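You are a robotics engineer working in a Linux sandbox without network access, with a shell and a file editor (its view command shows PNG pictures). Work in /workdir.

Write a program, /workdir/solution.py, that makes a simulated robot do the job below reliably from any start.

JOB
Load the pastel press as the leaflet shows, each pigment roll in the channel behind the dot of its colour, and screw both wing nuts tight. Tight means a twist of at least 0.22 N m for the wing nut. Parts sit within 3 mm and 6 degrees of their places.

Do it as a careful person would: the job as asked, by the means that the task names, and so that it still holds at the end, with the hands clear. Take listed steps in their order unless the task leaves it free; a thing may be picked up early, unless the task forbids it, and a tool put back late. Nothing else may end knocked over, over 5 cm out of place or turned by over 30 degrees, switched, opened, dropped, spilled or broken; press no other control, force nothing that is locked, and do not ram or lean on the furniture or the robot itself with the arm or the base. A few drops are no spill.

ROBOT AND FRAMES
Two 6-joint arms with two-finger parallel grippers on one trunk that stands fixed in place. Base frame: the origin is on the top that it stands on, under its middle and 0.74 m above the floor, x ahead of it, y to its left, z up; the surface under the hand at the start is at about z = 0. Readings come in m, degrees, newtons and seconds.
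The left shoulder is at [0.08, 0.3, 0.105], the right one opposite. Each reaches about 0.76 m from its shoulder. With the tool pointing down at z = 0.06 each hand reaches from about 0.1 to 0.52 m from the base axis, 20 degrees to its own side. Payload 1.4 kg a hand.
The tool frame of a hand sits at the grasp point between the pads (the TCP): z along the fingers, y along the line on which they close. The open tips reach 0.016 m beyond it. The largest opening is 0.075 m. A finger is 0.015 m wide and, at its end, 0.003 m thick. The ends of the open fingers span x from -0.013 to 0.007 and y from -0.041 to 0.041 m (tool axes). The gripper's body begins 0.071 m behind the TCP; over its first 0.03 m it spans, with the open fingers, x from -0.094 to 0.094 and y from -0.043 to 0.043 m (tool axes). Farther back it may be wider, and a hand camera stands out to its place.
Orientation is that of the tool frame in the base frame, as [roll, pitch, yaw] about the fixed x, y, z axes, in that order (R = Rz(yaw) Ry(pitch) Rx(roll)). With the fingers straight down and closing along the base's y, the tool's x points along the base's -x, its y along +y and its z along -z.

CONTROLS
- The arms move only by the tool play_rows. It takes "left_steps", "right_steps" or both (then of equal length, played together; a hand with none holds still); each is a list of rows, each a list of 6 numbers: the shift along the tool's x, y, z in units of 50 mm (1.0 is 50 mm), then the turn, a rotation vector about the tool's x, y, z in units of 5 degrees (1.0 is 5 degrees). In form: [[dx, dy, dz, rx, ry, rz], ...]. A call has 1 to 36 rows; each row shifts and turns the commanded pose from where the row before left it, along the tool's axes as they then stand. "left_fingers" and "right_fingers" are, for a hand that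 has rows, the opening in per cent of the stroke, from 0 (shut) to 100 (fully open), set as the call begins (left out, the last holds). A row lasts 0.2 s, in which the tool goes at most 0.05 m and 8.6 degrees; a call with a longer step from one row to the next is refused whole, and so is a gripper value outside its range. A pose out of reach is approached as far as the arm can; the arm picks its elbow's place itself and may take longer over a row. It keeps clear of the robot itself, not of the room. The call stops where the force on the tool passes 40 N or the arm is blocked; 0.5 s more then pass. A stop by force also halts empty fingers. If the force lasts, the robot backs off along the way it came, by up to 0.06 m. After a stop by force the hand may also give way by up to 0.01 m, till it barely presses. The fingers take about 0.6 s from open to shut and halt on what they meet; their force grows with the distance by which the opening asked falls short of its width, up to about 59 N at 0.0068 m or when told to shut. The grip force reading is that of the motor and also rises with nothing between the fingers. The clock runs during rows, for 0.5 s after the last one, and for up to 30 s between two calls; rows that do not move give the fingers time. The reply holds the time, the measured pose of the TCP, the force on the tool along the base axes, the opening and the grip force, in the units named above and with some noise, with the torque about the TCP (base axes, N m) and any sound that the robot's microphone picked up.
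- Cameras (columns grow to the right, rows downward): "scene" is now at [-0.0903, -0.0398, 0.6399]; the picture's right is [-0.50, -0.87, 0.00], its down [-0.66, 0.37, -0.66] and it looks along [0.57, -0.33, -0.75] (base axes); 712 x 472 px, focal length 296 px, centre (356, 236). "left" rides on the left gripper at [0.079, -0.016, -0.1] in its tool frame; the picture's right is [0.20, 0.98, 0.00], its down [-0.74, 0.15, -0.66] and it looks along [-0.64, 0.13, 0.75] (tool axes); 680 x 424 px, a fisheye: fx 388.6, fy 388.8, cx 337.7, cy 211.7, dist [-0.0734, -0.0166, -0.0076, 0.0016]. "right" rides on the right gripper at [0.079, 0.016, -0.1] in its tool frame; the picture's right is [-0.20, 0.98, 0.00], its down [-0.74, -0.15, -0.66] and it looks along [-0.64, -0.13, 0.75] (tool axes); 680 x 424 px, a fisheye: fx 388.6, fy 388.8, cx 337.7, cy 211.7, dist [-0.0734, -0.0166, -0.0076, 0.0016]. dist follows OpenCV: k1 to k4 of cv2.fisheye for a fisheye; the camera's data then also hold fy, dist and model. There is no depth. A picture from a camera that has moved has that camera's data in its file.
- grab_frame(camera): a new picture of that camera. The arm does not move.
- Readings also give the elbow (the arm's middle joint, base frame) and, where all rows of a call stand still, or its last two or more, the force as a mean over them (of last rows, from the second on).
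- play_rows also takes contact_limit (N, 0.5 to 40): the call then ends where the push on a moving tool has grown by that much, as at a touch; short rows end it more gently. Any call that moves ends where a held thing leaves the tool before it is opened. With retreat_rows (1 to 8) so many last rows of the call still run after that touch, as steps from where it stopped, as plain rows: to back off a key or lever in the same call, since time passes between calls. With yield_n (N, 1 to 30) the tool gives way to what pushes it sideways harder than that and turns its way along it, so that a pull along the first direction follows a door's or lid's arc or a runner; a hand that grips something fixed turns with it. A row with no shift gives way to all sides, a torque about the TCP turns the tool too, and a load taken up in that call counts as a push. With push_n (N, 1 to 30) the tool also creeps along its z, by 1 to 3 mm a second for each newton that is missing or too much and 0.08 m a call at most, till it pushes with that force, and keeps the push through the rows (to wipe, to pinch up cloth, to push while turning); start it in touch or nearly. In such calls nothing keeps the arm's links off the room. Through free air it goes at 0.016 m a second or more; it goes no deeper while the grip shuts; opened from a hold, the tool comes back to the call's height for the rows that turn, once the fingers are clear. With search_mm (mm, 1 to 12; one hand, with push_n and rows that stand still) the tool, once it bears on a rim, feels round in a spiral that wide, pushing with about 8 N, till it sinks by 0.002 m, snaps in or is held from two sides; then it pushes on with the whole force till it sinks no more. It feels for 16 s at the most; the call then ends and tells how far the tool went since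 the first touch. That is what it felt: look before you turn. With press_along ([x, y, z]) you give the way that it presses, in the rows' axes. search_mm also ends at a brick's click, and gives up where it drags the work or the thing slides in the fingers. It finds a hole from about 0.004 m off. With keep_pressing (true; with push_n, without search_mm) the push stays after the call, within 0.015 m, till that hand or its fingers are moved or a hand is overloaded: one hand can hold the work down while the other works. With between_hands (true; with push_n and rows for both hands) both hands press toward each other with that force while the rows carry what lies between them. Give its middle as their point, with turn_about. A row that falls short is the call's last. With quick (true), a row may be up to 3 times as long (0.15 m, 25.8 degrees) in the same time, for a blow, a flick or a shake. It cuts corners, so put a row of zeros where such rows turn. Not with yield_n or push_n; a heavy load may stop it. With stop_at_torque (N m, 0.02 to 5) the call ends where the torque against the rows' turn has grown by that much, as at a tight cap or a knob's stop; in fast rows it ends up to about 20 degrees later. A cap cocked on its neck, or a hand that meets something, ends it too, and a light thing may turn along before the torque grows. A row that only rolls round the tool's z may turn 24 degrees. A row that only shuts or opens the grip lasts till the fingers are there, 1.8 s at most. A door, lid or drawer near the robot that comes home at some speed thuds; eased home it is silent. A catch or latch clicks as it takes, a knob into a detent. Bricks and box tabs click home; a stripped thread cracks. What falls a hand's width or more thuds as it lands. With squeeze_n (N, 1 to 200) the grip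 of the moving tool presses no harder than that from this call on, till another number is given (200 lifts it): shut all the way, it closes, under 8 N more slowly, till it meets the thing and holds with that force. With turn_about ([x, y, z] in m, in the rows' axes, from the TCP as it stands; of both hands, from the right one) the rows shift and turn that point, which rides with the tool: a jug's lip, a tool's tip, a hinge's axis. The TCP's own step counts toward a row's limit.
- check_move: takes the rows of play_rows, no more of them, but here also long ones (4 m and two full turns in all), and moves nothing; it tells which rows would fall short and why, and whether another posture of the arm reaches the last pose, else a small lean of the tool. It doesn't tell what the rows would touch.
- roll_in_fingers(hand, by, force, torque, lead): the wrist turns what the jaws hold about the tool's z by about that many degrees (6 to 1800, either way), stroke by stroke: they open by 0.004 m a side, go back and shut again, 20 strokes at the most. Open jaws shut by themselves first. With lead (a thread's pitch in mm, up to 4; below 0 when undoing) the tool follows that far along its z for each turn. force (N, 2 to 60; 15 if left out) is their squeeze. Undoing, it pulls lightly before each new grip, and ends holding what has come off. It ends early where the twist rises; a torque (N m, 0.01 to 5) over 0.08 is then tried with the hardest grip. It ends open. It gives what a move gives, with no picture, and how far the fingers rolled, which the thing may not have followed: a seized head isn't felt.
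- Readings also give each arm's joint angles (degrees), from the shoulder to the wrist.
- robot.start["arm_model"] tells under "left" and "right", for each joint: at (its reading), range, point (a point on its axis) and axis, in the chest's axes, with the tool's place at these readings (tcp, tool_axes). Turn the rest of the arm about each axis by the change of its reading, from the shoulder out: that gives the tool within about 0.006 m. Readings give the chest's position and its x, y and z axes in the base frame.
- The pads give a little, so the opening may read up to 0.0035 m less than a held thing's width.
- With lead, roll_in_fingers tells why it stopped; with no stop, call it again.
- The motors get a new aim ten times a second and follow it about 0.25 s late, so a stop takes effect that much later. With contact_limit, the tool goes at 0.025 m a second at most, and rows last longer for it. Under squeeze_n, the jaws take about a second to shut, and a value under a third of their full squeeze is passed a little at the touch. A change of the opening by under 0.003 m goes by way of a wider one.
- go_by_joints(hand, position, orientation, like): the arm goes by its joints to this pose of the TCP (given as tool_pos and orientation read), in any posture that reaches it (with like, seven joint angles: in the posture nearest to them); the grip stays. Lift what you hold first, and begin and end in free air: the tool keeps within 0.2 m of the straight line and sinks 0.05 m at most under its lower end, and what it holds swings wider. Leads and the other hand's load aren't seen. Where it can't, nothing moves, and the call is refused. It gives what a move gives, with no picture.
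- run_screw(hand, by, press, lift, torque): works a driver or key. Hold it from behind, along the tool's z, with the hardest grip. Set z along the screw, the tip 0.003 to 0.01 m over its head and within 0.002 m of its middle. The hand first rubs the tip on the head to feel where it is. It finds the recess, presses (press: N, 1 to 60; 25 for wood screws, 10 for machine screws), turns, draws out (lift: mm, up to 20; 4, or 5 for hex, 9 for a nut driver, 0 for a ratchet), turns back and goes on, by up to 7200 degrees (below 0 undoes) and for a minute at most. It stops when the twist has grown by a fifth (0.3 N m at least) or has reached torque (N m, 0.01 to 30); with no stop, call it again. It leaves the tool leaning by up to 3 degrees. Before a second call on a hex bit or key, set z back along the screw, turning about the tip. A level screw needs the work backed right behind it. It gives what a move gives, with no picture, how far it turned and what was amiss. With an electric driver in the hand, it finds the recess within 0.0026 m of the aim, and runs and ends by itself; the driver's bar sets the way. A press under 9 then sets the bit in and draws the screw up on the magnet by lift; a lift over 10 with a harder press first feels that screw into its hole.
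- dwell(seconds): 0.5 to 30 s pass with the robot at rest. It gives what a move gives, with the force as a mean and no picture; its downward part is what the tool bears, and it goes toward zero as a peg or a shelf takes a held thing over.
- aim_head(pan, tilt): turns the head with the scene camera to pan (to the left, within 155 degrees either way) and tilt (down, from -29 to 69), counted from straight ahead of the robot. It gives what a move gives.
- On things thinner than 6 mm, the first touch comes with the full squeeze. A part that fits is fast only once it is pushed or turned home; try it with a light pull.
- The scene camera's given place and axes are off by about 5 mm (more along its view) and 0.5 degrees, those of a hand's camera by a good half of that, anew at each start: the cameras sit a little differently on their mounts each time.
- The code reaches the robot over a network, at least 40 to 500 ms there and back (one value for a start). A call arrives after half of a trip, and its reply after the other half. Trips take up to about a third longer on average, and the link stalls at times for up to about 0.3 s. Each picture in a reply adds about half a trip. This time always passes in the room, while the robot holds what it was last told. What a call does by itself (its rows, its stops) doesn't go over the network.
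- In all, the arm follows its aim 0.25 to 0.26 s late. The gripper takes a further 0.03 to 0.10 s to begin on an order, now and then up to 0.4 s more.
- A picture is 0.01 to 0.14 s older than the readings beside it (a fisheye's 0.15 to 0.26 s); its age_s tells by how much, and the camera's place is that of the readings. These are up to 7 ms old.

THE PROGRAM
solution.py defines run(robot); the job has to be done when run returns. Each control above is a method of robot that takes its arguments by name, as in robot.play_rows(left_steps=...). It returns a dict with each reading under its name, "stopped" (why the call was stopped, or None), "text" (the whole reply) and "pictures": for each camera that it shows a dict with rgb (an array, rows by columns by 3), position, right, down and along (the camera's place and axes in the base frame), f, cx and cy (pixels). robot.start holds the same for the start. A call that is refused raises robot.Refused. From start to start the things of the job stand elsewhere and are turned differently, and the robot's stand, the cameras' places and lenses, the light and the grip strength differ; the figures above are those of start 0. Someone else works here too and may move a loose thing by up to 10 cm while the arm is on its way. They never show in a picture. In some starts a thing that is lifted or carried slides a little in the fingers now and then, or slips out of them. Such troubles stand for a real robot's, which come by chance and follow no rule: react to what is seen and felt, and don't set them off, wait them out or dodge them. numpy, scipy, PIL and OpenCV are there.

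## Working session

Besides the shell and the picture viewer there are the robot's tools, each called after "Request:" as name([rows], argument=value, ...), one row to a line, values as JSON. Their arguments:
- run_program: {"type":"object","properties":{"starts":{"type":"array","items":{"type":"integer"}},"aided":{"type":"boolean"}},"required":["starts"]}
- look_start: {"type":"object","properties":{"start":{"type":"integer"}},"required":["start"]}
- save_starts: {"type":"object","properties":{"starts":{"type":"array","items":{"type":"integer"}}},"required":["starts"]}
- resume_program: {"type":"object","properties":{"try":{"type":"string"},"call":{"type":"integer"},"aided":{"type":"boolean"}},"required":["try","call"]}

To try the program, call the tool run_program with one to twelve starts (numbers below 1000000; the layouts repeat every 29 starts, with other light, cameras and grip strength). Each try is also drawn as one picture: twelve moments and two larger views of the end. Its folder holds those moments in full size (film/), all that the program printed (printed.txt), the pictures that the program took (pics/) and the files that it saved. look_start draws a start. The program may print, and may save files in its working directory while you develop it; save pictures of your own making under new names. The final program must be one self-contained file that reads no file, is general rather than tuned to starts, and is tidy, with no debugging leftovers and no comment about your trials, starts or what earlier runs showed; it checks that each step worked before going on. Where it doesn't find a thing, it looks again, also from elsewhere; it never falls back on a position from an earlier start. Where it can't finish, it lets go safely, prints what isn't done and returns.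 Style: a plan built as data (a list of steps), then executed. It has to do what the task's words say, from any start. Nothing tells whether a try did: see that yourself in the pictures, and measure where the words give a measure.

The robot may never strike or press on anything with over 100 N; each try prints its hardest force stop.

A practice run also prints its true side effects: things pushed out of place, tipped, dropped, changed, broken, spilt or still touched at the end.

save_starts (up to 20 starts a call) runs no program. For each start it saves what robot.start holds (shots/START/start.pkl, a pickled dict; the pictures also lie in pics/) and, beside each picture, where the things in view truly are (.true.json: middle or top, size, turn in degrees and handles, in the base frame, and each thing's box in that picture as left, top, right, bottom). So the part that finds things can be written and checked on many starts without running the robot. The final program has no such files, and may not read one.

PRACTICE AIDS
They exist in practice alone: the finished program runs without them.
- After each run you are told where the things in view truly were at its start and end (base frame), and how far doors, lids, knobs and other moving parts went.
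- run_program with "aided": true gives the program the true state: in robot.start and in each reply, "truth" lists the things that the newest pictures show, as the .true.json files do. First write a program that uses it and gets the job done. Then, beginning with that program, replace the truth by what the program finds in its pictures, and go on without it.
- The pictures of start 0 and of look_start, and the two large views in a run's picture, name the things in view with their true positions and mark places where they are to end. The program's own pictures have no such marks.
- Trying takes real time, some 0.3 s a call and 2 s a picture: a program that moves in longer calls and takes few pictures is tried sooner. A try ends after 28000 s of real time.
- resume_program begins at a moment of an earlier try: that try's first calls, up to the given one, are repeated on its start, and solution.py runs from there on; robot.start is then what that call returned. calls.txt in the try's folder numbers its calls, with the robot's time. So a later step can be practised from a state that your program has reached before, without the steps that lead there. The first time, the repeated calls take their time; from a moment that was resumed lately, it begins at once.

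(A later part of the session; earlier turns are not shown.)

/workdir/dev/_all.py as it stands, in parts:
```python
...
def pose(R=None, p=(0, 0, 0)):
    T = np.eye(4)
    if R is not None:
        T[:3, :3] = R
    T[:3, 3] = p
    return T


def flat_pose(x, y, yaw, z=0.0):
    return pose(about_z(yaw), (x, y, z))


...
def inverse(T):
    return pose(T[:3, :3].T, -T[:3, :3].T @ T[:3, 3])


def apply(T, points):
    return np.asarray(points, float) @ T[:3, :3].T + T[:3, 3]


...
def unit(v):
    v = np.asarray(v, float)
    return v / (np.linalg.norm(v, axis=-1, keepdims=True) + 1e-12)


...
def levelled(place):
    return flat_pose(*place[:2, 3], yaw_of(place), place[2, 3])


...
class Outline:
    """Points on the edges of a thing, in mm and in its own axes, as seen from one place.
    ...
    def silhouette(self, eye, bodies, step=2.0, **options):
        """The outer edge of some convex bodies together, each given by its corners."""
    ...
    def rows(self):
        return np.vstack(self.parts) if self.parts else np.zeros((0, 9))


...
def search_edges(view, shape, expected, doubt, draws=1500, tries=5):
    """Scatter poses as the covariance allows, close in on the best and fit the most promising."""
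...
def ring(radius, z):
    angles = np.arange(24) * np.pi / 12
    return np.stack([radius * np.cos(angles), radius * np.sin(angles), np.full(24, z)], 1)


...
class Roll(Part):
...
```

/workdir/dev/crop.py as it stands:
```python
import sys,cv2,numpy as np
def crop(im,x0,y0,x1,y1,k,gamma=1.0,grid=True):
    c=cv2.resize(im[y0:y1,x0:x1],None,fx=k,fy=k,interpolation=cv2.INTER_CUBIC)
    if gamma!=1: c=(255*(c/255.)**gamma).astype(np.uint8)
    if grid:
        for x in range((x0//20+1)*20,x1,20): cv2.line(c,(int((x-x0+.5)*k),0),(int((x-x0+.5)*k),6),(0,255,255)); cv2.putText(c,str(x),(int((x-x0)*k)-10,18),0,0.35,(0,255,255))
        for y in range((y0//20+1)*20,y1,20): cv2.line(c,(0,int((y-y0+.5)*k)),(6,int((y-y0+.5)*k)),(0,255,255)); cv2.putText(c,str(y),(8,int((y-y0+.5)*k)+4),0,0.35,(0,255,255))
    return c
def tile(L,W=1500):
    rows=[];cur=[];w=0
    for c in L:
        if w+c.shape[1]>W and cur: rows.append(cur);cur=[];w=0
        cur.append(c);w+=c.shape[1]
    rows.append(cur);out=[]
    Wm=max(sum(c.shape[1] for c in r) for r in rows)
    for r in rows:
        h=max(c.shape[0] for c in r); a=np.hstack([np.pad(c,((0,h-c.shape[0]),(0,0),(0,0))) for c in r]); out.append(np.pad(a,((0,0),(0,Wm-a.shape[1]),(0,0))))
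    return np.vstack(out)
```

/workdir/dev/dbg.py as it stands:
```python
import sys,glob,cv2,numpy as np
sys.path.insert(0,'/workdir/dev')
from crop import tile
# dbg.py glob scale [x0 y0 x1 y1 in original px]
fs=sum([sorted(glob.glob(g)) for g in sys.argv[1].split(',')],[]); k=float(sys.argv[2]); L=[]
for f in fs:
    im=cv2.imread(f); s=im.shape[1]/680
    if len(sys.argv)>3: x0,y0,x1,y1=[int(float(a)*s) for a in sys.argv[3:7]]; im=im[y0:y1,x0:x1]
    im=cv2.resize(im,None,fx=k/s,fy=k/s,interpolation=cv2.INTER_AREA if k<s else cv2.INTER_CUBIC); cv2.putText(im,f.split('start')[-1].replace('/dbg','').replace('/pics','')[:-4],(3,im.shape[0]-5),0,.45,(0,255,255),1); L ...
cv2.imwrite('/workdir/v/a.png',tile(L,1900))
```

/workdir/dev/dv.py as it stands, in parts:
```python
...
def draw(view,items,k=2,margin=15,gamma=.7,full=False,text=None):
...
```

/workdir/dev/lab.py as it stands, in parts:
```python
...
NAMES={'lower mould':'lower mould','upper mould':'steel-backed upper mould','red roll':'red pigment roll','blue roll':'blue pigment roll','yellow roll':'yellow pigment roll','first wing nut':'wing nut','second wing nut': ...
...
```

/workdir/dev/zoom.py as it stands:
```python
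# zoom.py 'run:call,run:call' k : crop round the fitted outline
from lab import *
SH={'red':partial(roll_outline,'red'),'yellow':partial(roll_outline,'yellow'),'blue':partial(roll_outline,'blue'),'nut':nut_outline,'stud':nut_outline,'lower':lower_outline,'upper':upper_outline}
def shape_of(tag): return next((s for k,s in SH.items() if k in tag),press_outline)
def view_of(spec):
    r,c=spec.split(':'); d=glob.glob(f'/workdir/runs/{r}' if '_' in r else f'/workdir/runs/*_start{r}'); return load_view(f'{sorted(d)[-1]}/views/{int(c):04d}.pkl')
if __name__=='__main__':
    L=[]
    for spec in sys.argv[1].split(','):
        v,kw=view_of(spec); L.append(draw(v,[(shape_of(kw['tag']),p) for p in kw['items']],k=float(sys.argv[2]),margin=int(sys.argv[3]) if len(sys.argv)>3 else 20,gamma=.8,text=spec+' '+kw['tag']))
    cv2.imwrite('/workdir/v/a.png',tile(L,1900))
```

View /workdir/v/a.png

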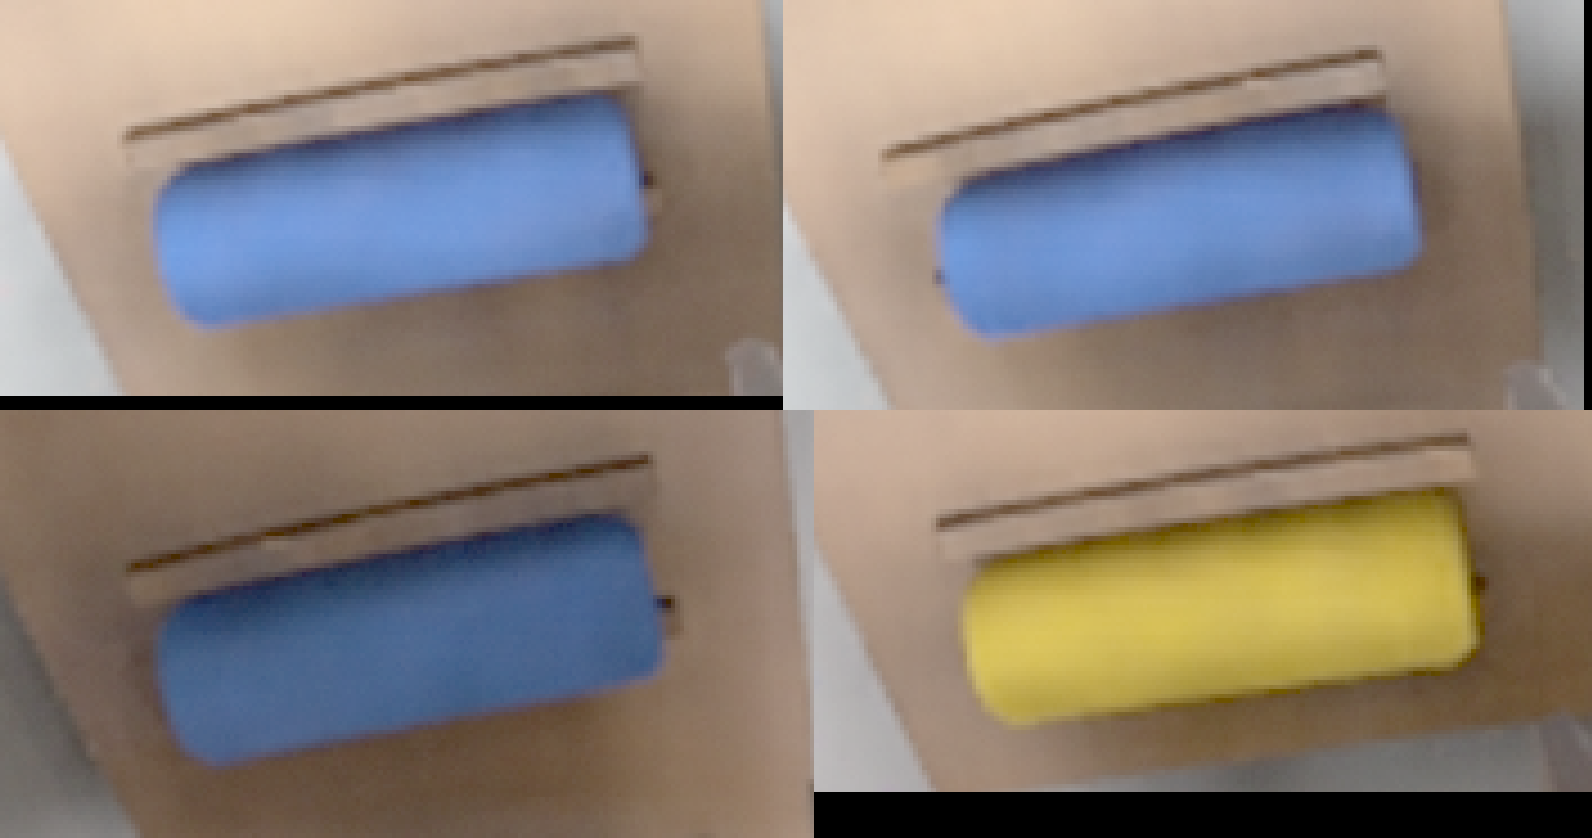

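```bash
cd /workdir/dev; cat > evalroll.py <<'E'
from zoom import *
dv.DEV=lambda *a,**k:None
INS={"red": (0, 1, 0), "yellow": (0, -0.3, 1), "blue": (0, -0.3, -1)}
def shape_for(colour,r,ch,every,step,ins):
    body=np.vstack([ring(r-ch*.7, -22.5), ring(r, ch-22.5), ring(r, 22.5-ch), ring(r-ch*.7, 22.5)])[:, [0, 2, 1]]
    def shape(eye):
        o=Outline(); o.silhouette(eye,[body],step,inside=ins[colour]); R=o.rows()
        o.parts=[R[(np.abs(R[:,4])<.9)|(np.arange(len(R))%every==0)]]; return o
    return shape
INS2={"red": (0, 1, 0), "yellow": (0, -0.3, 1), "blue": (0.4, -0.3, -1)}
V={'now':(7.9,2,1,2,INS),'ends':(7.9,2,5,.8,INS),'ends8.1':(8.1,2,5,.8,INS),'ends8.1c1':(8.1,1.2,5,.8,INS),'8.1c1':(8.1,1.2,1,2,INS),'ends8.1ins2':(8.1,2,5,.8,INS2)}
res={}
for f in sorted(glob.glob(f'/workdir/runs/02[3-9]*/dbg/*track*roll*.jpg')):
    r,c=f.split('/')[3],f.split('/')[-1][:4]; v,kw=view_of(f'{r}:{c}')
    if 'roll' not in kw['tag'] or 'track' not in kw['tag']: continue
    name=kw['tag'][6:]; part=Roll(name.split()[0])
    T=kw['truth']; b=T['press work board'][0]; C=kw['press']@inverse(flat_pose(*b['centre'][:2],b['yaw']*DEG))
    old=kw['items'][0]; t=min(T[NAMES[name]],key=lambda t:np.linalg.norm(apply(C,t['centre'])-old[:3,3])); true=apply(C,t['centre'])
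    if true[2]>.035: continue
    exp=pose(levelled(old)[:3,:3],true-part.middle); dist=np.linalg.norm(true-v.pose[:3,3]); ray=unit(true-v.pose[:3,3])
    for p in V:
        fit=search_edges(v,shape_for(part.colour,*V[p]),exp,part.LYING,300,2)
        res.setdefault((part.colour,bool(dist<.18),p),[]).append(((apply(fit.place,part.middle)-true)@ray/MM,fit.share))
for k in sorted(res):
    a=np.array(res[k]); print(k,len(a),'depth mean %.1f sd %.1f min %.1f max %.1f  share mean %.2f min %.2f'%(a[:,0].mean(),a[:,0].std(),a[:,0].min(),a[:,0].max(),a[:,1].mean(),a[:,1].min()))
E
time python3 evalroll.py
```

```text
('blue', False, '8.1c1') 45 depth mean 0.4 sd 2.4 min -5.9 max 3.7  share mean 0.94 min 0.79
('blue', False, 'ends') 45 depth mean -3.3 sd 1.6 min -9.0 max -0.5  share mean 0.95 min 0.85
('blue', False, 'ends8.1') 45 depth mean -0.0 sd 2.0 min -6.0 max 2.9  share mean 0.94 min 0.83
('blue', False, 'ends8.1c1') 45 depth mean 0.4 sd 2.1 min -5.2 max 3.5  share mean 0.93 min 0.83
('blue', False, 'ends8.1ins2') 45 depth mean 1.9 sd 1.9 min -1.9 max 5.5  share mean 0.90 min 0.79
('blue', False, 'now') 45 depth mean -3.9 sd 1.9 min -9.6 max -1.2  share mean 0.95 min 0.73
('blue', True, '8.1c1') 90 depth mean -4.1 sd 2.4 min -12.1 max 1.4  share mean 0.81 min 0.49
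('blue', True, 'ends') 90 depth mean -3.9 sd 2.4 min -7.3 max 0.7  share mean 0.86 min 0.77
('blue', True, 'ends8.1') 90 depth mean -3.3 sd 2.4 min -6.7 max 1.5  share mean 0.89 min 0.77
('blue', True, 'ends8.1c1') 90 depth mean -2.3 sd 2.5 min -5.2 max 2.2  share mean 0.82 min 0.68
('blue', True, 'ends8.1ins2') 90 depth mean -2.9 sd 2.5 min -6.2 max 1.9  share mean 0.88 min 0.65
('blue', True, 'now') 90 depth mean -5.9 sd 2.2 min -11.8 max -1.4  share mean 0.78 min 0.56
('red', False, '8.1c1') 4 depth mean 3.7 sd 1.6 min 1.3 max 5.5  share mean 0.80 min 0.65
('red', False, 'ends') 4 depth mean -2.0 sd 0.7 min -2.7 max -0.8  share mean 0.90 min 0.84
('red', False, 'ends8.1') 4 depth mean -0.1 sd 1.8 min -1.9 max 2.4  share mean 0.86 min 0.78
('red', False, 'ends8.1c1') 4 depth mean 0.4 sd 1.9 min -1.7 max 3.0  share mean 0.83 min 0.76
('red', False, 'ends8.1ins2') 4 depth mean -0.1 sd 1.8 min -1.9 max 2.4  share mean 0.86 min 0.78
('red', False, 'now') 4 depth mean -0.7 sd 1.7 min -3.4 max 1.3  share mean 0.87 min 0.76
('red', True, '8.1c1') 8 depth mean -2.6 sd 1.0 min -4.2 max -1.3  share mean 0.76 min 0.66
('red', True, 'ends') 8 depth mean -3.6 sd 0.5 min -4.7 max -3.1  share mean 0.86 min 0.81
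('red', True, 'ends8.1') 8 depth mean -3.2 sd 0.7 min -4.4 max -2.3  share mean 0.85 min 0.83
('red', True, 'ends8.1c1') 8 depth mean -2.6 sd 0.7 min -3.8 max -1.6  share mean 0.74 min 0.70
('red', True, 'ends8.1ins2') 8 depth mean -3.2 sd 0.7 min -4.4 max -2.3  share mean 0.85 min 0.83
('red', True, 'now') 8 depth mean -4.1 sd 1.2 min -6.4 max -3.0  share mean 0.77 min 0.68
('yellow', False, '8.1c1') 9 depth mean 4.8 sd 1.0 min 3.3 max 6.2  share mean 0.93 min 0.88
('yellow', False, 'ends') 9 depth mean 0.0 sd 1.0 min -1.7 max 1.5  share mean 0.95 min 0.91
('yellow', False, 'ends8.1') 9 depth mean 3.5 sd 1.4 min 0.2 max 5.2  share mean 0.93 min 0.85
('yellow', False, 'ends8.1c1') 9 depth mean 4.1 sd 1.4 min 0.7 max 5.6  share mean 0.91 min 0.82
('yellow', False, 'ends8.1ins2') 9 depth mean 3.5 sd 1.4 min 0.2 max 5.2  share mean 0.93 min 0.85
('yellow', False, 'now') 9 depth mean 0.1 sd 0.9 min -1.5 max 1.5  share mean 0.95 min 0.93
('yellow', True, '8.1c1') 18 depth mean 2.4 sd 2.3 min -3.9 max 4.7  share mean 0.66 min 0.55
('yellow', True, 'ends') 18 depth mean 0.1 sd 1.9 min -5.1 max 1.7  share mean 0.83 min 0.74
('yellow', True, 'ends8.1') 18 depth mean 0.7 sd 1.9 min -4.6 max 2.2  share mean 0.78 min 0.69
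('yellow', True, 'ends8.1c1') 18 depth mean 1.6 sd 2.2 min -4.9 max 3.2  share mean 0.75 min 0.63
('yellow', True, 'ends8.1ins2') 18 depth mean 0.7 sd 1.9 min -4.6 max 2.2  share mean 0.78 min 0.69
('yellow', True, 'now') 18 depth mean 0.3 sd 2.2 min -6.1 max 2.0  share mean 0.74 min 0.63
real	0m59.397s
user	0m57.149s
sys	0m1.634s
```

```bash
cd /workdir; sed -n '/STEP 4/,/STEP 6/p' runs/026_start145/log.txt | grep -v ' fix ' | cut -c1-190 | head -70; echo; sed -n '/STEP 3/,$p' runs/026_start150/log.txt | cut -c1-160 | head -30
```

```text
STEP 4 look over the parts cpu 6
22 survey
22 found upper mould share 0.75 n 196 true=[ 1.3  0.6 -1.5]
24 survey
24 found red roll share 0.90 n 57 true=[-8.9 -1.1 10.9]
24 found yellow roll share 0.97 n 49 true=[ 4.1 -1.8 -1.7]
24 found blue roll share 0.99 n 57 true=[ 4.6 -1.4 -2.8]
24 found first wing nut share 0.91 n 77 true=[-3.6 -4.3  4.1]
26 survey
26 found lower mould share 0.76 n 297 true=[-0.4 -0.4 -1.1]
28 survey
30 survey
32 survey
32 found second wing nut share 0.95 n 60 true=[ 1.8 -7.   2.7]
CHECKPOINT s5 32
STEP 5 set the lower mould on the studs cpu 13
34 track lower mould share 0.72 n 308 by=[ 0.5  0.  -2.   0.2  0.2 -0.1] true=[ 0.1 -0.6  0.9]
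34 pull plan seen=222. solved=1. hook=[69.  0. 18.] axes=[ 15.  45. -90.] steps=21.
36 track lower mould share 0.77 n 103 by=[-0.3 -0.8  0.5  0.3 -0.   0.2] true=[-0.8 -0.9  0.5]
38 track lower mould share 0.75 n 115 by=[-0.5  0.6 -1.3 -0.  -0.  -0.2] true=[-0.4  0.   1.7]
42 over hole miss=[ 0.3 -0.7 -0.7  0.4 -0.6 -0.1]
45 hooked miss=[-0.3  0.5  1.3 -0.1  0.  -0.2] F=[-4.  -0.7  3.1]
47 pulling miss=[ 8.  -1.2 21.3 -0.2 -2.9 -0. ] F=[-3.8  0.   2.5]
50 track lower mould share 0.69 n 308 by=[ 1.4 -0.1  3.1 -0.3  0.2  0.7] true=[ 0.  -0.5 -1.2]
50 pull plan seen=62. solved=1. hook=[69.  0. 18.] axes=[ 15.  45. -90.] steps=21.
52 track lower mould share 0.79 n 100 by=[-1.1 -0.2 -1.4  0.4 -0.   0.1] true=[-0.7  0.3  0.2]
54 track lower mould share 0.78 n 116 by=[-0.5 -0.6 -0.8 -0.1  0.1 -0.1] true=[-1.3  0.5  1.1]
58 over hole miss=[ 0.5 -0.5  1.4  0.1 -0.1  0.2]
61 hooked miss=[ 0.5 -0.4  0.4  0.  -0.  -0.1] F=[-0.4  0.6  4.5]
63 pulling miss=[-10.6 -10.3  -1.8  -0.3   2.7  -1.5] F=[2.8 1.2 2.6]
65 pulling miss=[-0.3  0.8 10.9  0.4 -0.4 -0. ] F=[ 3.6 -1.4  3.5]
67 pulling miss=[ 1.6  4.6 11.2  0.6 -1.3  0.2] F=[-0.2 -0.1  3. ]
70 track lower mould share 0.42 n 303 by=[-9.7 -5.9  9.2  3.3 -3.  -7.9] true=[ 23.4  -7.8 -13.1]
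72 survey
74 survey
76 survey
78 survey
78 found lower mould share 0.63 n 308 true=[21.7  5.3 -7.3]
80 track lower mould share 0.69 n 308 by=[-6.  -6.3  0.4  2.1 -0.2 -1.5] true=[13.   3.8 -6.4]
80 pull plan seen=102. solved=1. hook=[69.  0. 18.] axes=[-15.  50.   0.] steps=19.
82 track lower mould share 0.76 n 298 by=[ -4.3 -13.1  -3.2   0.3   0.5  -2.4] true=[ 2.1 -3.  -0.5]
84 track lower mould share 0.71 n 308 by=[-2.3  0.7 -1.4 -0.3  0.1 -0.3] true=[ 1.1 -0.8  0.7]
   STOP 86 stopped in row 11 (right hand): the arm was blocked (hand on something outside); the commanded pose is now the measured one
   text 86 stops so far: 1
   text 86 stopped in row 11 (right hand): the arm was blocked (hand on something outside); the commanded pose is now the measured one
86 TROUBLE why=set the lower mould on the studs: stopped in row 11 (right hand): the arm was blocked (hand on something outside)
   text 87 stops so far: 1
   text 88 stops so far: 1
   text 89 stops so far: 1
90 track lower mould share 0.75 n 308 by=[ 2.5  0.7  3.9 -0.7 -0.2  1.3] true=[ 2.9 -1.4 -3.2]
90 pull plan seen=55. solved=1. hook=[69.  0. 18.] axes=[  0.  45. -70.] steps=21.
   text 91 stops so far: 1
92 track lower mould share 0.71 n 195 by=[-2.8 -3.1 -2.9  0.   0.2 -0.9] true=[-0.8 -1.5  0.3]
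   text 93 stops so far: 1
94 track lower mould share 0.75 n 260 by=[-1.1  0.4  0.1 -0.2  0.   0.3] true=[-1.3 -0.4  0.1]
   text 95 stops so far: 1
   text 96 stops so far: 1
   text 97 stops so far: 1
   text 98 stops so far: 1
98 over hole miss=[ 0.1 -1.6  2.2  0.3  0.3  0.1]
   text 99 stops so far: 1
   text 100 stops so far: 1
101 hooked miss=[-1.8 -1.6  1.8 -0.3  0.2 -0.2] F=[ 1.3 -0.5  3.7]
   text 102 stops so far: 1
103 pulling miss=[-13.1 -11.8  -2.2  -1.2   2.9  -2. ] F=[0.6 0.2 5.1]
   STOP 104 stopped in row 6 (right hand): the force on the tool passed its limit at 40 N (the readings are from after the stop); the commanded pose is now the measured one
   text 104 stops so far: 2, the hardest at 40 N
   text 104 stopped in row 6 (right hand): the force on the tool passed its limit at 40 N (the readings are from after the stop); the commanded pose is now the measured one
104 TROUBLE why=set the lower mould on the studs: stopped in row 6 (right hand): the force on the tool passed its limit at 40 N (the readings are from after the stop)
   text 105 stops so far: 2, the hardest at 40 N

STEP 3 read the dots cpu 5
20   fix share 0.83 n 242 by=[ 0.6 -1.2 -0.4  0.  -0.1  0.1]
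20 dots red=[-0.476  0.136  0.958] yellow=[-0.521  1.17   0.071] blue=[ 0.997 -1.306 -1.029]
STEP 4 look over the parts cpu 5
22   fix share 0.82 n 129 by=[-0.1  1.4  0.1  0.3  0.2 -0.1]
22 survey
22 found lower mould share 0.60 n 271 true=[-26.5   7.3   5.6]
22 found upper mould share 0.76 n 210 true=[ 0.2  4.2 -0.3]
24   fix share 0.84 n 275 by=[ 0.5 -2.5 -1.8 -0.1 -0.2 -0.1]
24 survey
24 found red roll share 0.93 n 57 true=[-1.6 -1.4  5.7]
24 found yellow roll share 0.94 n 56 true=[ 3.4 -3.3  1.2]
24 found blue roll share 0.96 n 56 true=[ 2.8 -2.2  0.5]
24 found first wing nut share 0.91 n 74 true=[-3.3 -6.   4.7]
24 found second wing nut share 0.88 n 68 true=[ 0.7 -6.1  3. ]
CHECKPOINT s5 24
STEP 5 set the lower mould on the studs cpu 10
26   fix share 0.83 n 161 by=[ 0.7 -0.5  0.8  0.   0.1  0.1]
26 survey
26 found lower mould share 0.63 n 283 true=[-19.7   4.6   4.4]
28   fix share 0.91 n 125 by=[ 0.1  0.9  0.1 -0.1 -0.  -0.2]
28 survey
28 found lower mould share 0.70 n 256 true=[-13.7   7.    2.4]
30   fix share 0.81 n 186 by=[ 0.7  0.2 -0.6  0.1 -0.1  0. ]
30 survey
32   fix share 0.87 n 201 by=[ 1.4 -2.1 -0.2 -0.1 -0.1  0.2]
32 survey
34   fix share 0.82 n 208 by=[ 0.6  0.2  0.8  0.1 -0.1 -0.1]
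34 survey
34 found lower mould share 0.64 n 251 true=[-18.7   5.3   3.8]
```

```bash
cd /workdir; sed -n '/STEP 4/,/STEP 6/p' runs/026_start145/log.txt | grep -v ' fix \|text' | cut -c1-190 | tail -n +50 | head -30; D=runs/026_start145/dbg; python3 dev/dbg.py "$D/0045*,$D/0047*,$D/006[1357]*,$D/0070*,$D/0084*,$D/010[13]*,runs/026_start150/dbg/002[28]found_lower*" 0.69
```

```text
101 hooked miss=[-1.8 -1.6  1.8 -0.3  0.2 -0.2] F=[ 1.3 -0.5  3.7]
103 pulling miss=[-13.1 -11.8  -2.2  -1.2   2.9  -2. ] F=[0.6 0.2 5.1]
   STOP 104 stopped in row 6 (right hand): the force on the tool passed its limit at 40 N (the readings are from after the stop); the commanded pose is now the measured one
104 TROUBLE why=set the lower mould on the studs: stopped in row 6 (right hand): the force on the tool passed its limit at 40 N (the readings are from after the stop)
107 track lower mould share 0.46 n 308 by=[-2.   1.2  6.7  7.6 -3.5 -8. ] true=[ 24.3  -2.2 -10.6]
107 found lower mould share 0.72 n 308 true=[-1.4 -0.8 -1.6]
109 track lower mould share 0.76 n 308 by=[ 1.9  1.5  1.5  0.1 -0.1  0.7] true=[ 0.8 -1.  -3.4]
109 pull plan seen=161. solved=1. hook=[69.  0. 18.] axes=[ 15.  40. -90.] steps=21.
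111 track lower mould share 0.68 n 118 by=[-1.5 -1.4 -1.6  0.3 -0.  -0.8] true=[-1.1 -1.1 -1.5]
113 track lower mould share 0.71 n 123 by=[-0.2  0.3 -0.6 -0.2  0.  -0.1] true=[-0.9 -0.6 -1. ]
116 over hole miss=[-0.  -0.5  0.8 -0.  -0.  -0.1]
119 hooked miss=[-2.4 -1.2  1.6 -0.1  0.5 -0.1] F=[-1.  -0.2  1.9]
121 pulling miss=[-5.8  4.9  1.3  0.7  1.3  0.4] F=[ 0.4 -2.1  2.8]
123 pulling miss=[-8.5 -4.5 -1.6 -0.5  1.6 -0.7] F=[-2.1  0.3  1.2]
125 pulling miss=[-10.    1.1  -1.6   0.4   2.1  -0.1] F=[-0.4 -1.5  1.6]
127 pulling miss=[-12.5  10.2  -0.8   1.3   2.7   1.2] F=[ 1.4 -2.   2.1]
129 pulling miss=[-11.5   9.8  -0.6   1.3   2.4   1.4] F=[ 4.3 -1.1  3.3]
131 pulling miss=[-11.1   8.6  -0.2   1.1   2.3   1.4] F=[ 3.  -0.7  2.4]
133 pulling miss=[-10.2   8.5   0.1   1.1   1.9   1.4] F=[4.8 0.2 2.8]
136 track lower mould share 0.69 n 302 by=[-18.9  -7.    0.3  -0.4   0.1   3.8] true=[-0.7 -1.8 -0.3]
138 track lower mould share 0.74 n 198 by=[ 1.1  0.7 -0.4 -0.3 -0.1  0.1] true=[-2.1 -2.   0.1]
140 track lower mould share 0.70 n 232 by=[ 0.5 -0.2 -0.2  0.1 -0.1 -0.1] true=[-2.4 -1.5  0.3]
143 at lower mould miss=[ 0.1 -0.1 -0.1  0.4  0.  -0. ]
146 held lower mould share 0.61 n 225 shares=[0.607 0.61 ] by=[-0.9 -0.1  0.1 -0.   0.2 -0.1] true=[-1.7 -0.8 -0. ]
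148 held lower mould share 0.64 n 225 shares=[0.639 0.639] by=[-0.2  0.   0.1 -0.   0.1 -0.1] true=[-0.1 -0.8 -0.8]
150 held lower mould share 0.62 n 225 shares=[0.618 0.618] by=[-0.   0.1  0.  -0.   0.  -0. ] true=[ 0.7  0.6 -2.1]
153 held lower mould share 0.61 n 225 shares=[0.613 0.613] by=[-0.1 -0.   0.  -0.   0.  -0. ] true=[ 0.2  0.7 -2.3]
153 over studs off=[[-69.3  -0.1  77.3] [ 68.7   0.2  77.3]]
154 threading now=[ 0.9  1.3 74.4  0.4 -0.7  0.2] F=[-0.6 -0.3  4.1]
160 held lower mould share 0.62 n 224 shares=[0.622 0.621] by=[-0.1  0.  -0.1 -0.1  0.3  0. ] true=[ 0.7 -1.  -1.8]
```

View /workdir/v/a.png

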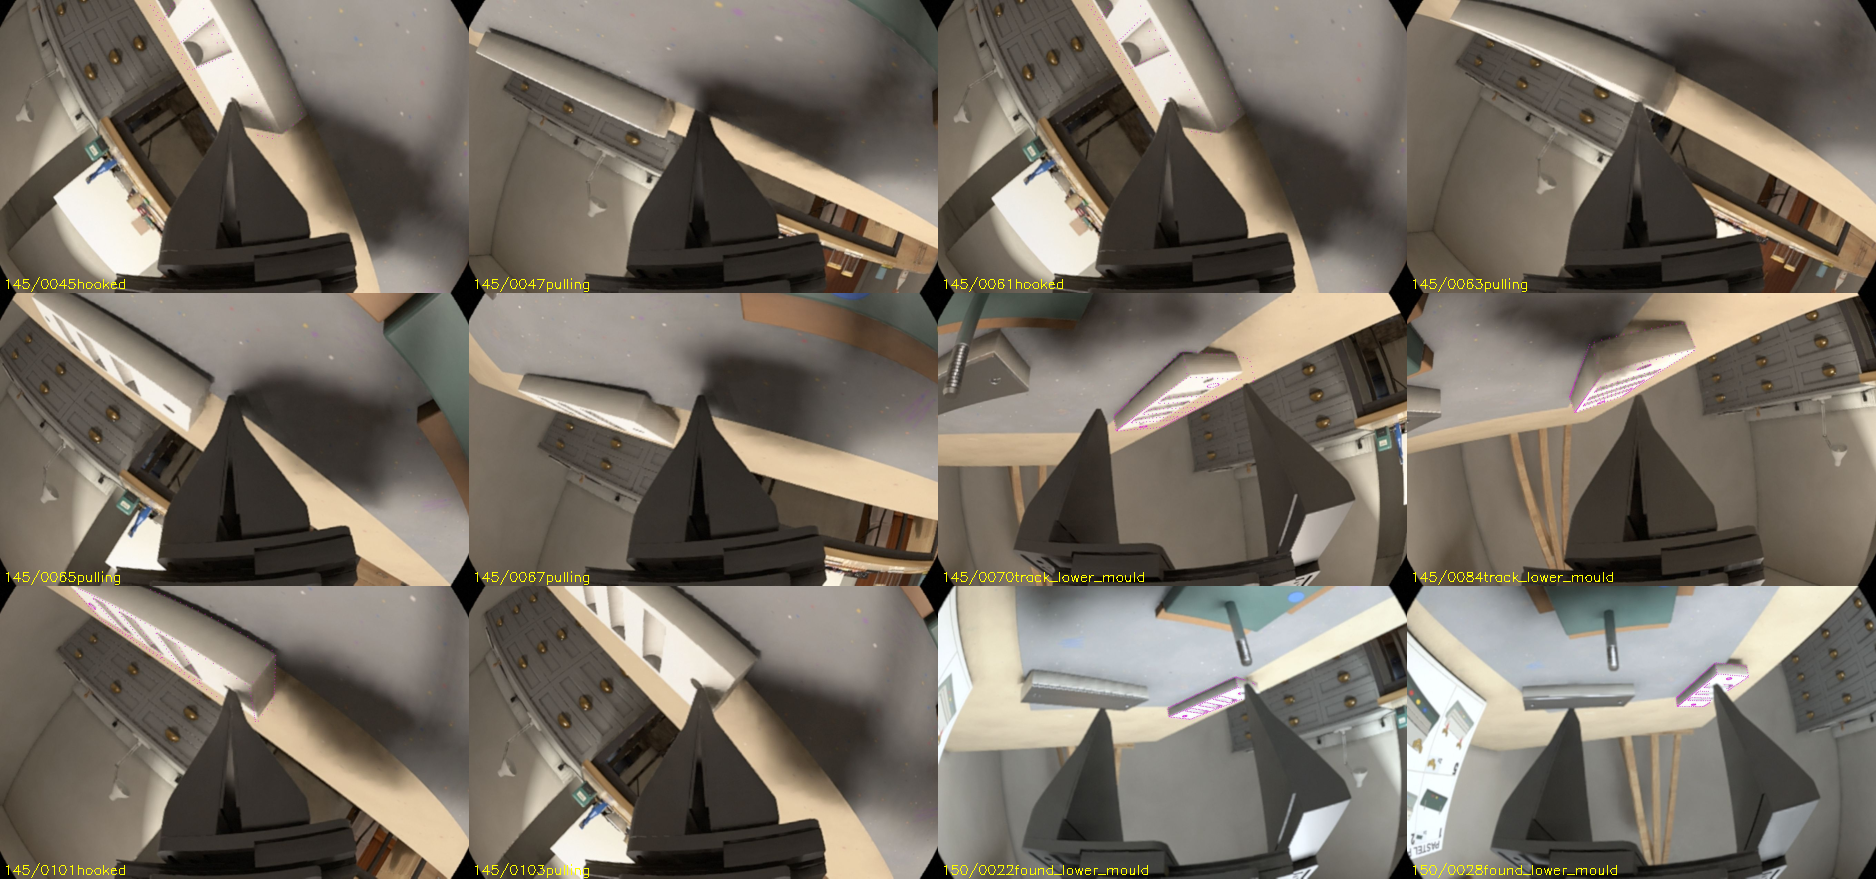

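```bash
cd /workdir; sed -n '/STEP 9/,$p' runs/026_start154/log.txt | grep -v ' fix \|text' | cut -c1-150 | awk '/pull plan|STOP|TROUBLE|hooked/ {print} /pulling/ {printf "   %s %s %s %s %s\n",$1,$3,$4,$5,$6}' | head -70; sed -n '84,88p;101,105p' runs/026_start145/calls.txt | cut -c1-200
```

```text
128 pull plan seen=181. solved=1. hook=[69.  0. 20.] axes=[  0.  50. -50.] steps=29.
139 hooked miss=[ 1.5  0.7  3.   0.2 -0.1  0.1] F=[ 0.4 -0.7  3.6]
   141 miss=[15.8 -0.4 2.1 -1.5
   143 miss=[ 7.4 -4.4 -0.9
   145 miss=[ 7.3 2. 12.2
148 pull plan seen=137. solved=1. hook=[69.  0. 20.] axes=[  0.  55. -50.] steps=25.
159 hooked miss=[ 1.6 -0.6  1.9 -0.2 -0.7 -0.2] F=[-0.3  0.2  3.3]
   161 miss=[ -6.8 -22. 2.1
   163 miss=[-16.5 -43.9 2.1 -3.8
   165 miss=[-17.7 -23.6 -0.5 -2.
   167 miss=[ 7.1 -9.4 20.
172 pull plan seen=116. solved=1. hook=[69.  0. 20.] axes=[-15.  50.  50.] steps=22.
183 hooked miss=[ 1.  -2.6  3.8 -0.2 -0.2 -0.3] F=[ 3.7 -1.8  5. ]
   185 miss=[ 0.6 -28. 2.8
   187 miss=[ -7.4 -15.9 0.7
   189 miss=[ 5.7 -8.8 20.1
194 pull plan seen=87. solved=1. hook=[69.  0. 20.] axes=[-15.  50.  50.] steps=20.
205 hooked miss=[ 2.1 -1.8  0.8 -0.3 -0.9 -0.4] F=[-4.7  2.3  3.6]
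   207 miss=[ -7. -17.9 -0.7
   209 miss=[ 2.8 -10.9 18.3
212 pull plan seen=83. solved=1. hook=[69.  0. 20.] axes=[-15.  50.  50.] steps=20.
223 hooked miss=[ 2.5 -1.6 -1.2 -0.4 -0.9  0. ] F=[ 4.4 -1.5  7.3]
   225 miss=[ -4.1 -16.1 -2.4
   227 miss=[ 7. -9.3 16.2
228 TROUBLE why=set the upper mould on the studs: the upper mould cannot be brought within grasp
231 pull plan seen=78. solved=1. hook=[69.  0. 20.] axes=[-15.  50.  50.] steps=21.
242 hooked miss=[ 1.8 -0.8 -3.7 -0.1 -0.2  0. ] F=[-0.9  1.2  5.3]
   244 miss=[ -5. -17.2 -2.7
   246 miss=[ 6.7 -9.8 14.1
249 pull plan seen=82. solved=1. hook=[69.  0. 20.] axes=[-15.  50.  50.] steps=20.
260 hooked miss=[ 0.3 -2.2 -0.5 -0.2 -0.2 -0.3] F=[ 4.9 -1.9  4.8]
   262 miss=[ -4.6 -17.1 -1.9
   STOP 263 stopped in row 11 (left hand): the force on the tool passed its limit at 40 N (the readings are from after the stop); the commanded pose i
263 TROUBLE why=set the upper mould on the studs: stopped in row 11 (left hand): the force on the tool passed its limit at 40 N (the readings are from
266 pull plan seen=58. solved=1. hook=[69.  0. 20.] axes=[ 0. 45. 90.] steps=20.
277 hooked miss=[ 0.6 -0.5  1.6 -0.1 -0.7  0. ] F=[-6.6  4.   3.7]
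   279 miss=[-7.1 -4.3 0.9 -0.2
   281 miss=[ 1.6 -6.8 17.8
284 pull plan seen=64. solved=1. hook=[69.  0. 20.] axes=[-15.  45.  70.] steps=20.
295 hooked miss=[ 5.9 -1.1  0.7  0.5  1.1  0.1] F=[ 2.  -2.   6.9]
   297 miss=[ -2. -21.5 -1.6
   299 miss=[ 7.9 -10.8 19.2
302 pull plan seen=55. solved=1. hook=[69.  0. 20.] axes=[-15.  45.  70.] steps=18.
313 hooked miss=[ 7.8 -2.9  0.9  0.8  1.3  0.1] F=[ 4.5 -1.6  7. ]
   315 miss=[ 4.9 -18.5 1.6
   317 miss=[ 9.3 -14.4 18.3
320 pull plan seen=480. solved=1. hook=[69.  0. 20.] axes=[  0.  55. -25.] steps=39.
331 hooked miss=[ 1.7 -0.1  3.3 -0.1 -0.2  0. ] F=[ 2.7 -1.7  5.3]
   333 miss=[12.8 16.9 2.8 1.2
   335 miss=[24. 41.3 0.9 2.7
   337 miss=[10.8 -0.2 17.8 -1.2
342 pull plan seen=873. solved=1. hook=[69.  0. 20.] axes=[  0.  55. -25.] steps=40.
353 hooked miss=[ 0.1 -0.4  3.4  0.2 -0.1  0.2] F=[-0.7  0.4  4.3]
   355 miss=[17.8 15.2 2.7 0.
   357 miss=[25.9 39.4 3.2 1.6
   359 miss=[11.5 0.8 19.6 -1.2
360 TROUBLE why=set the upper mould on the studs: the upper mould cannot be brought within grasp
365 pull plan seen=694. solved=1. hook=[69.  0. 20.] axes=[  0.  55. -50.] steps=40.
376 hooked miss=[ 0.5  0.   2.  -0.  -0.1 -0. ] F=[ 5.9 -3.1  6.1]
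   378 miss=[16.7 13. 2.2 0.1
   380 miss=[20.1 31.9 1.2 1.2
   382 miss=[13.2 8.6 19.7 -0.9
387 pull plan seen=87. solved=1. hook=[69.  0. 20.] axes=[  0.  60. -50.] steps=23.
398 hooked miss=[ 1.2 -0.1  3.4 -0.3 -0.4 -0.1] F=[0.4 0.  4.3]
   400 miss=[-11.2 -21.3 3.6 -0.6
   402 miss=[11.3 -5.1 21.2 -1.7
405 pull plan seen=90. solved=1. hook=[69.  0. 20.] axes=[  0.  60. -50.] steps=22.
416 hooked miss=[-0.2  0.2  2.4 -0.  -0.1 -0.2] F=[ 3.5 -1.9  6.2]
   418 miss=[-3.3 -1.3 0.3 -0.3
   420 miss=[ 8.7 -8.4 18.1
84 201.6 s grab_frame
85 207.0 s play_rows
86 210.4 s play_rows
87 214.4 s play_rows
88 222.6 s play_rows
101 247.5 s grab_frame
102 250.6 s play_rows
103 250.8 s grab_frame
104 252.7 s play_rows
105 256.7 s play_rows
```

View /workdir/runs/026_start154/film.png

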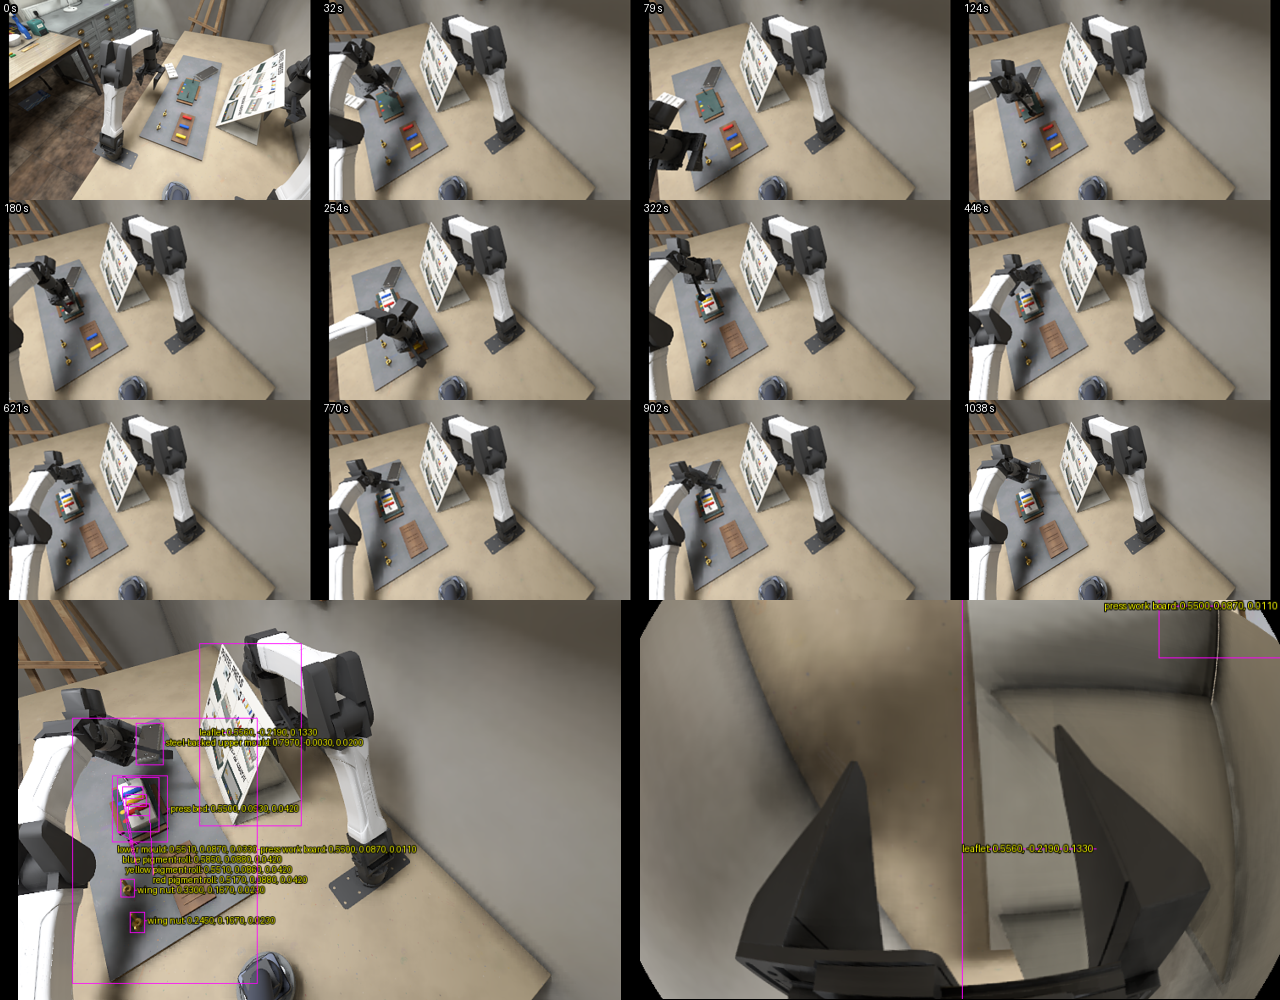

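```bash
cd /workdir; sed -n '/STEP 10/,$p' runs/026_start149/log.txt | grep -v ' fix \|text' | cut -c1-170 | head -18; sed -n '/STEP 7/,$p' runs/026_start146/log.txt | grep -v ' fix ' | cut -c1-170 | grep -B6 -A6 'left the tool' | head -16; ls runs/026_start149/dbg | sed -n '/first_wing/,$p' | sed -n '/01[0-9][0-9]/p' | tail -22 | tr '\n' ' '
```

```text
STEP 10 screw the far wing nut tight cpu 29
189 track first wing nut share 0.93 n 78 by=[ 0.5  2.4  1.5 -0.1 -0.2  0.5] true=[ 1.2 -3.3  0.5]
189 nut plan merit=10.345 lean=30. span=160.
191 track first wing nut share 0.87 n 61 by=[-2.2 -0.7  1.4 -0.8  0.5 -1.3] true=[ 3.  -4.4 -0.9]
193 track first wing nut share 0.76 n 58 by=[ 1.3  0.2 -0.5 -0.2  0.1 -0.8] true=[ 2.  -3.6 -0.4]
195 at first wing nut miss=[-0.3 -0.1  0.7 -0.   0.1  0.2]
198 held first wing nut share 0.81 n 39 shares=[0.814 0.911] by=[-0.1  0.  -0.1  0.  -0.   1.1] true=[ 2.4 -3.4 -1.4]
   STOP 199 stopped in row 10 (right hand): the held thing left the tool; the commanded pose is now the measured one
199 TROUBLE why=screw the far wing nut tight: stopped in row 10 (right hand): the held thing left the tool
202 track first wing nut share 0.01 n 76 by=[ 0.8 -1.9 -0.5  0.   0.   0.2] true=[10.7 58.  -3. ]
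202 found first wing nut share 0.65 n 69 true=[ 2.3 -2.6 -0.9]
204 track first wing nut share 0.40 n 78 by=[ 1.   1.   1.2  0.5 -0.6  1. ] true=[ 3.5 -2.3 -2.1]
206 survey
208 survey
210 survey
212 survey
214 survey
216 survey
154 track blue roll share 0.98 n 54 by=[-1.3 -0.4 -4.1  4.3 -0.  -3.3] true=[ 3.7 -1.6 -1.3]
154 in channel off=[[-298.3  -59.7  -15.1] [-298.6  -19.7  -14.3]]
154 grasp blue roll merit=10.429 lean=15.
156 track blue roll share 0.74 n 59 by=[ 4.2 -1.9  6.7 -0.9 -0.  -0.4] true=[ 2.1  2.9 -7.9]
158 track blue roll share 0.76 n 59 by=[ 1.  -0.4  0.5  0.5  0.  -0.6] true=[ 1.7  4.  -8.4]
160 at blue roll miss=[-0.5  0.  -0.1 -0.1  0.2  0.2]
   STOP 162 stopped in row 3 (right hand): the held thing left the tool; the commanded pose is now the measured one
   text 162 stopped in row 3 (right hand): the held thing left the tool; the commanded pose is now the measured one
162 TROUBLE why=lay the second roll: stopped in row 3 (right hand): the held thing left the tool
165 track blue roll share 0.97 n 53 by=[-5.8  0.5  9.   1.  -0.   1.1] true=[ 3.6 -1.5 -1. ]
165 in channel off=[[-298.2  -58.3  -15.4] [-298.5  -18.3  -14.7]]
165 grasp blue roll merit=10.431 lean=15.
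167 track blue roll share 0.77 n 59 by=[ 1.2 -1.   4.3 -5.7  0.   4.5] true=[ 3.5  0.1 -5.2]
169 track blue roll share 0.67 n 59 by=[ 0.4  0.2 -0.7 -1.   0.   1.2] true=[ 3.1  0.2 -4.5]
171 at blue roll miss=[ 0.4  0.2 -0.3 -0.1 -0.  -0.1]
0128held_blue_roll.jpg 0130held_blue_roll.jpg 0137track_blue_roll.jpg 0139track_red_roll.jpg 0141track_red_roll.jpg 0143track_red_roll.jpg 0149held_red_roll.jpg 0151held_red_roll.jpg 0153held_red_roll.jpg 0160track_red_roll.jpg 0162track_upper_mould.jpg 0164track_upper_mould.jpg 0166track_upper_mould.jpg 0174held_upper_mould.jpg 0176held_upper_mould.jpg 0178held_upper_mould.jpg 0183held_upper_mould.jpg 0187track_upper_mould.jpg 0189track_first_wing_nut.jpg 0191track_first_wing_nut.jpg 0193track_first_wing_nut.jpg 0198held_first_wing_nut.jpg 
```

```bash
cd /workdir/dev; python3 zoom.py 149:193,149:198,149:202,149:204 3 45; cp ../v/a.png ../v/b.png; python3 - <<'E'
from zoom import *
import glob
L=[cv2.imread('/workdir/v/b.png')]
for f in sorted(glob.glob('/workdir/runs/026_start149/dbg/*found_first*.jpg'))[1:8:2]:
    c=f.split('/')[-1][:4]; v,kw=view_of('149:'+c); L.append(draw(v,[(nut_outline,p) for p in kw['items']],k=4,margin=20,text=c))
cv2.imwrite('/workdir/v/a.png',tile(L,1900))
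E
sed -n '197,201p' ../runs/026_start149/calls.txt
```

```text
197 410.7 s play_rows
198 410.8 s grab_frame
199 413.8 s play_rows
200 417.6 s play_rows
201 421.3 s play_rows
```

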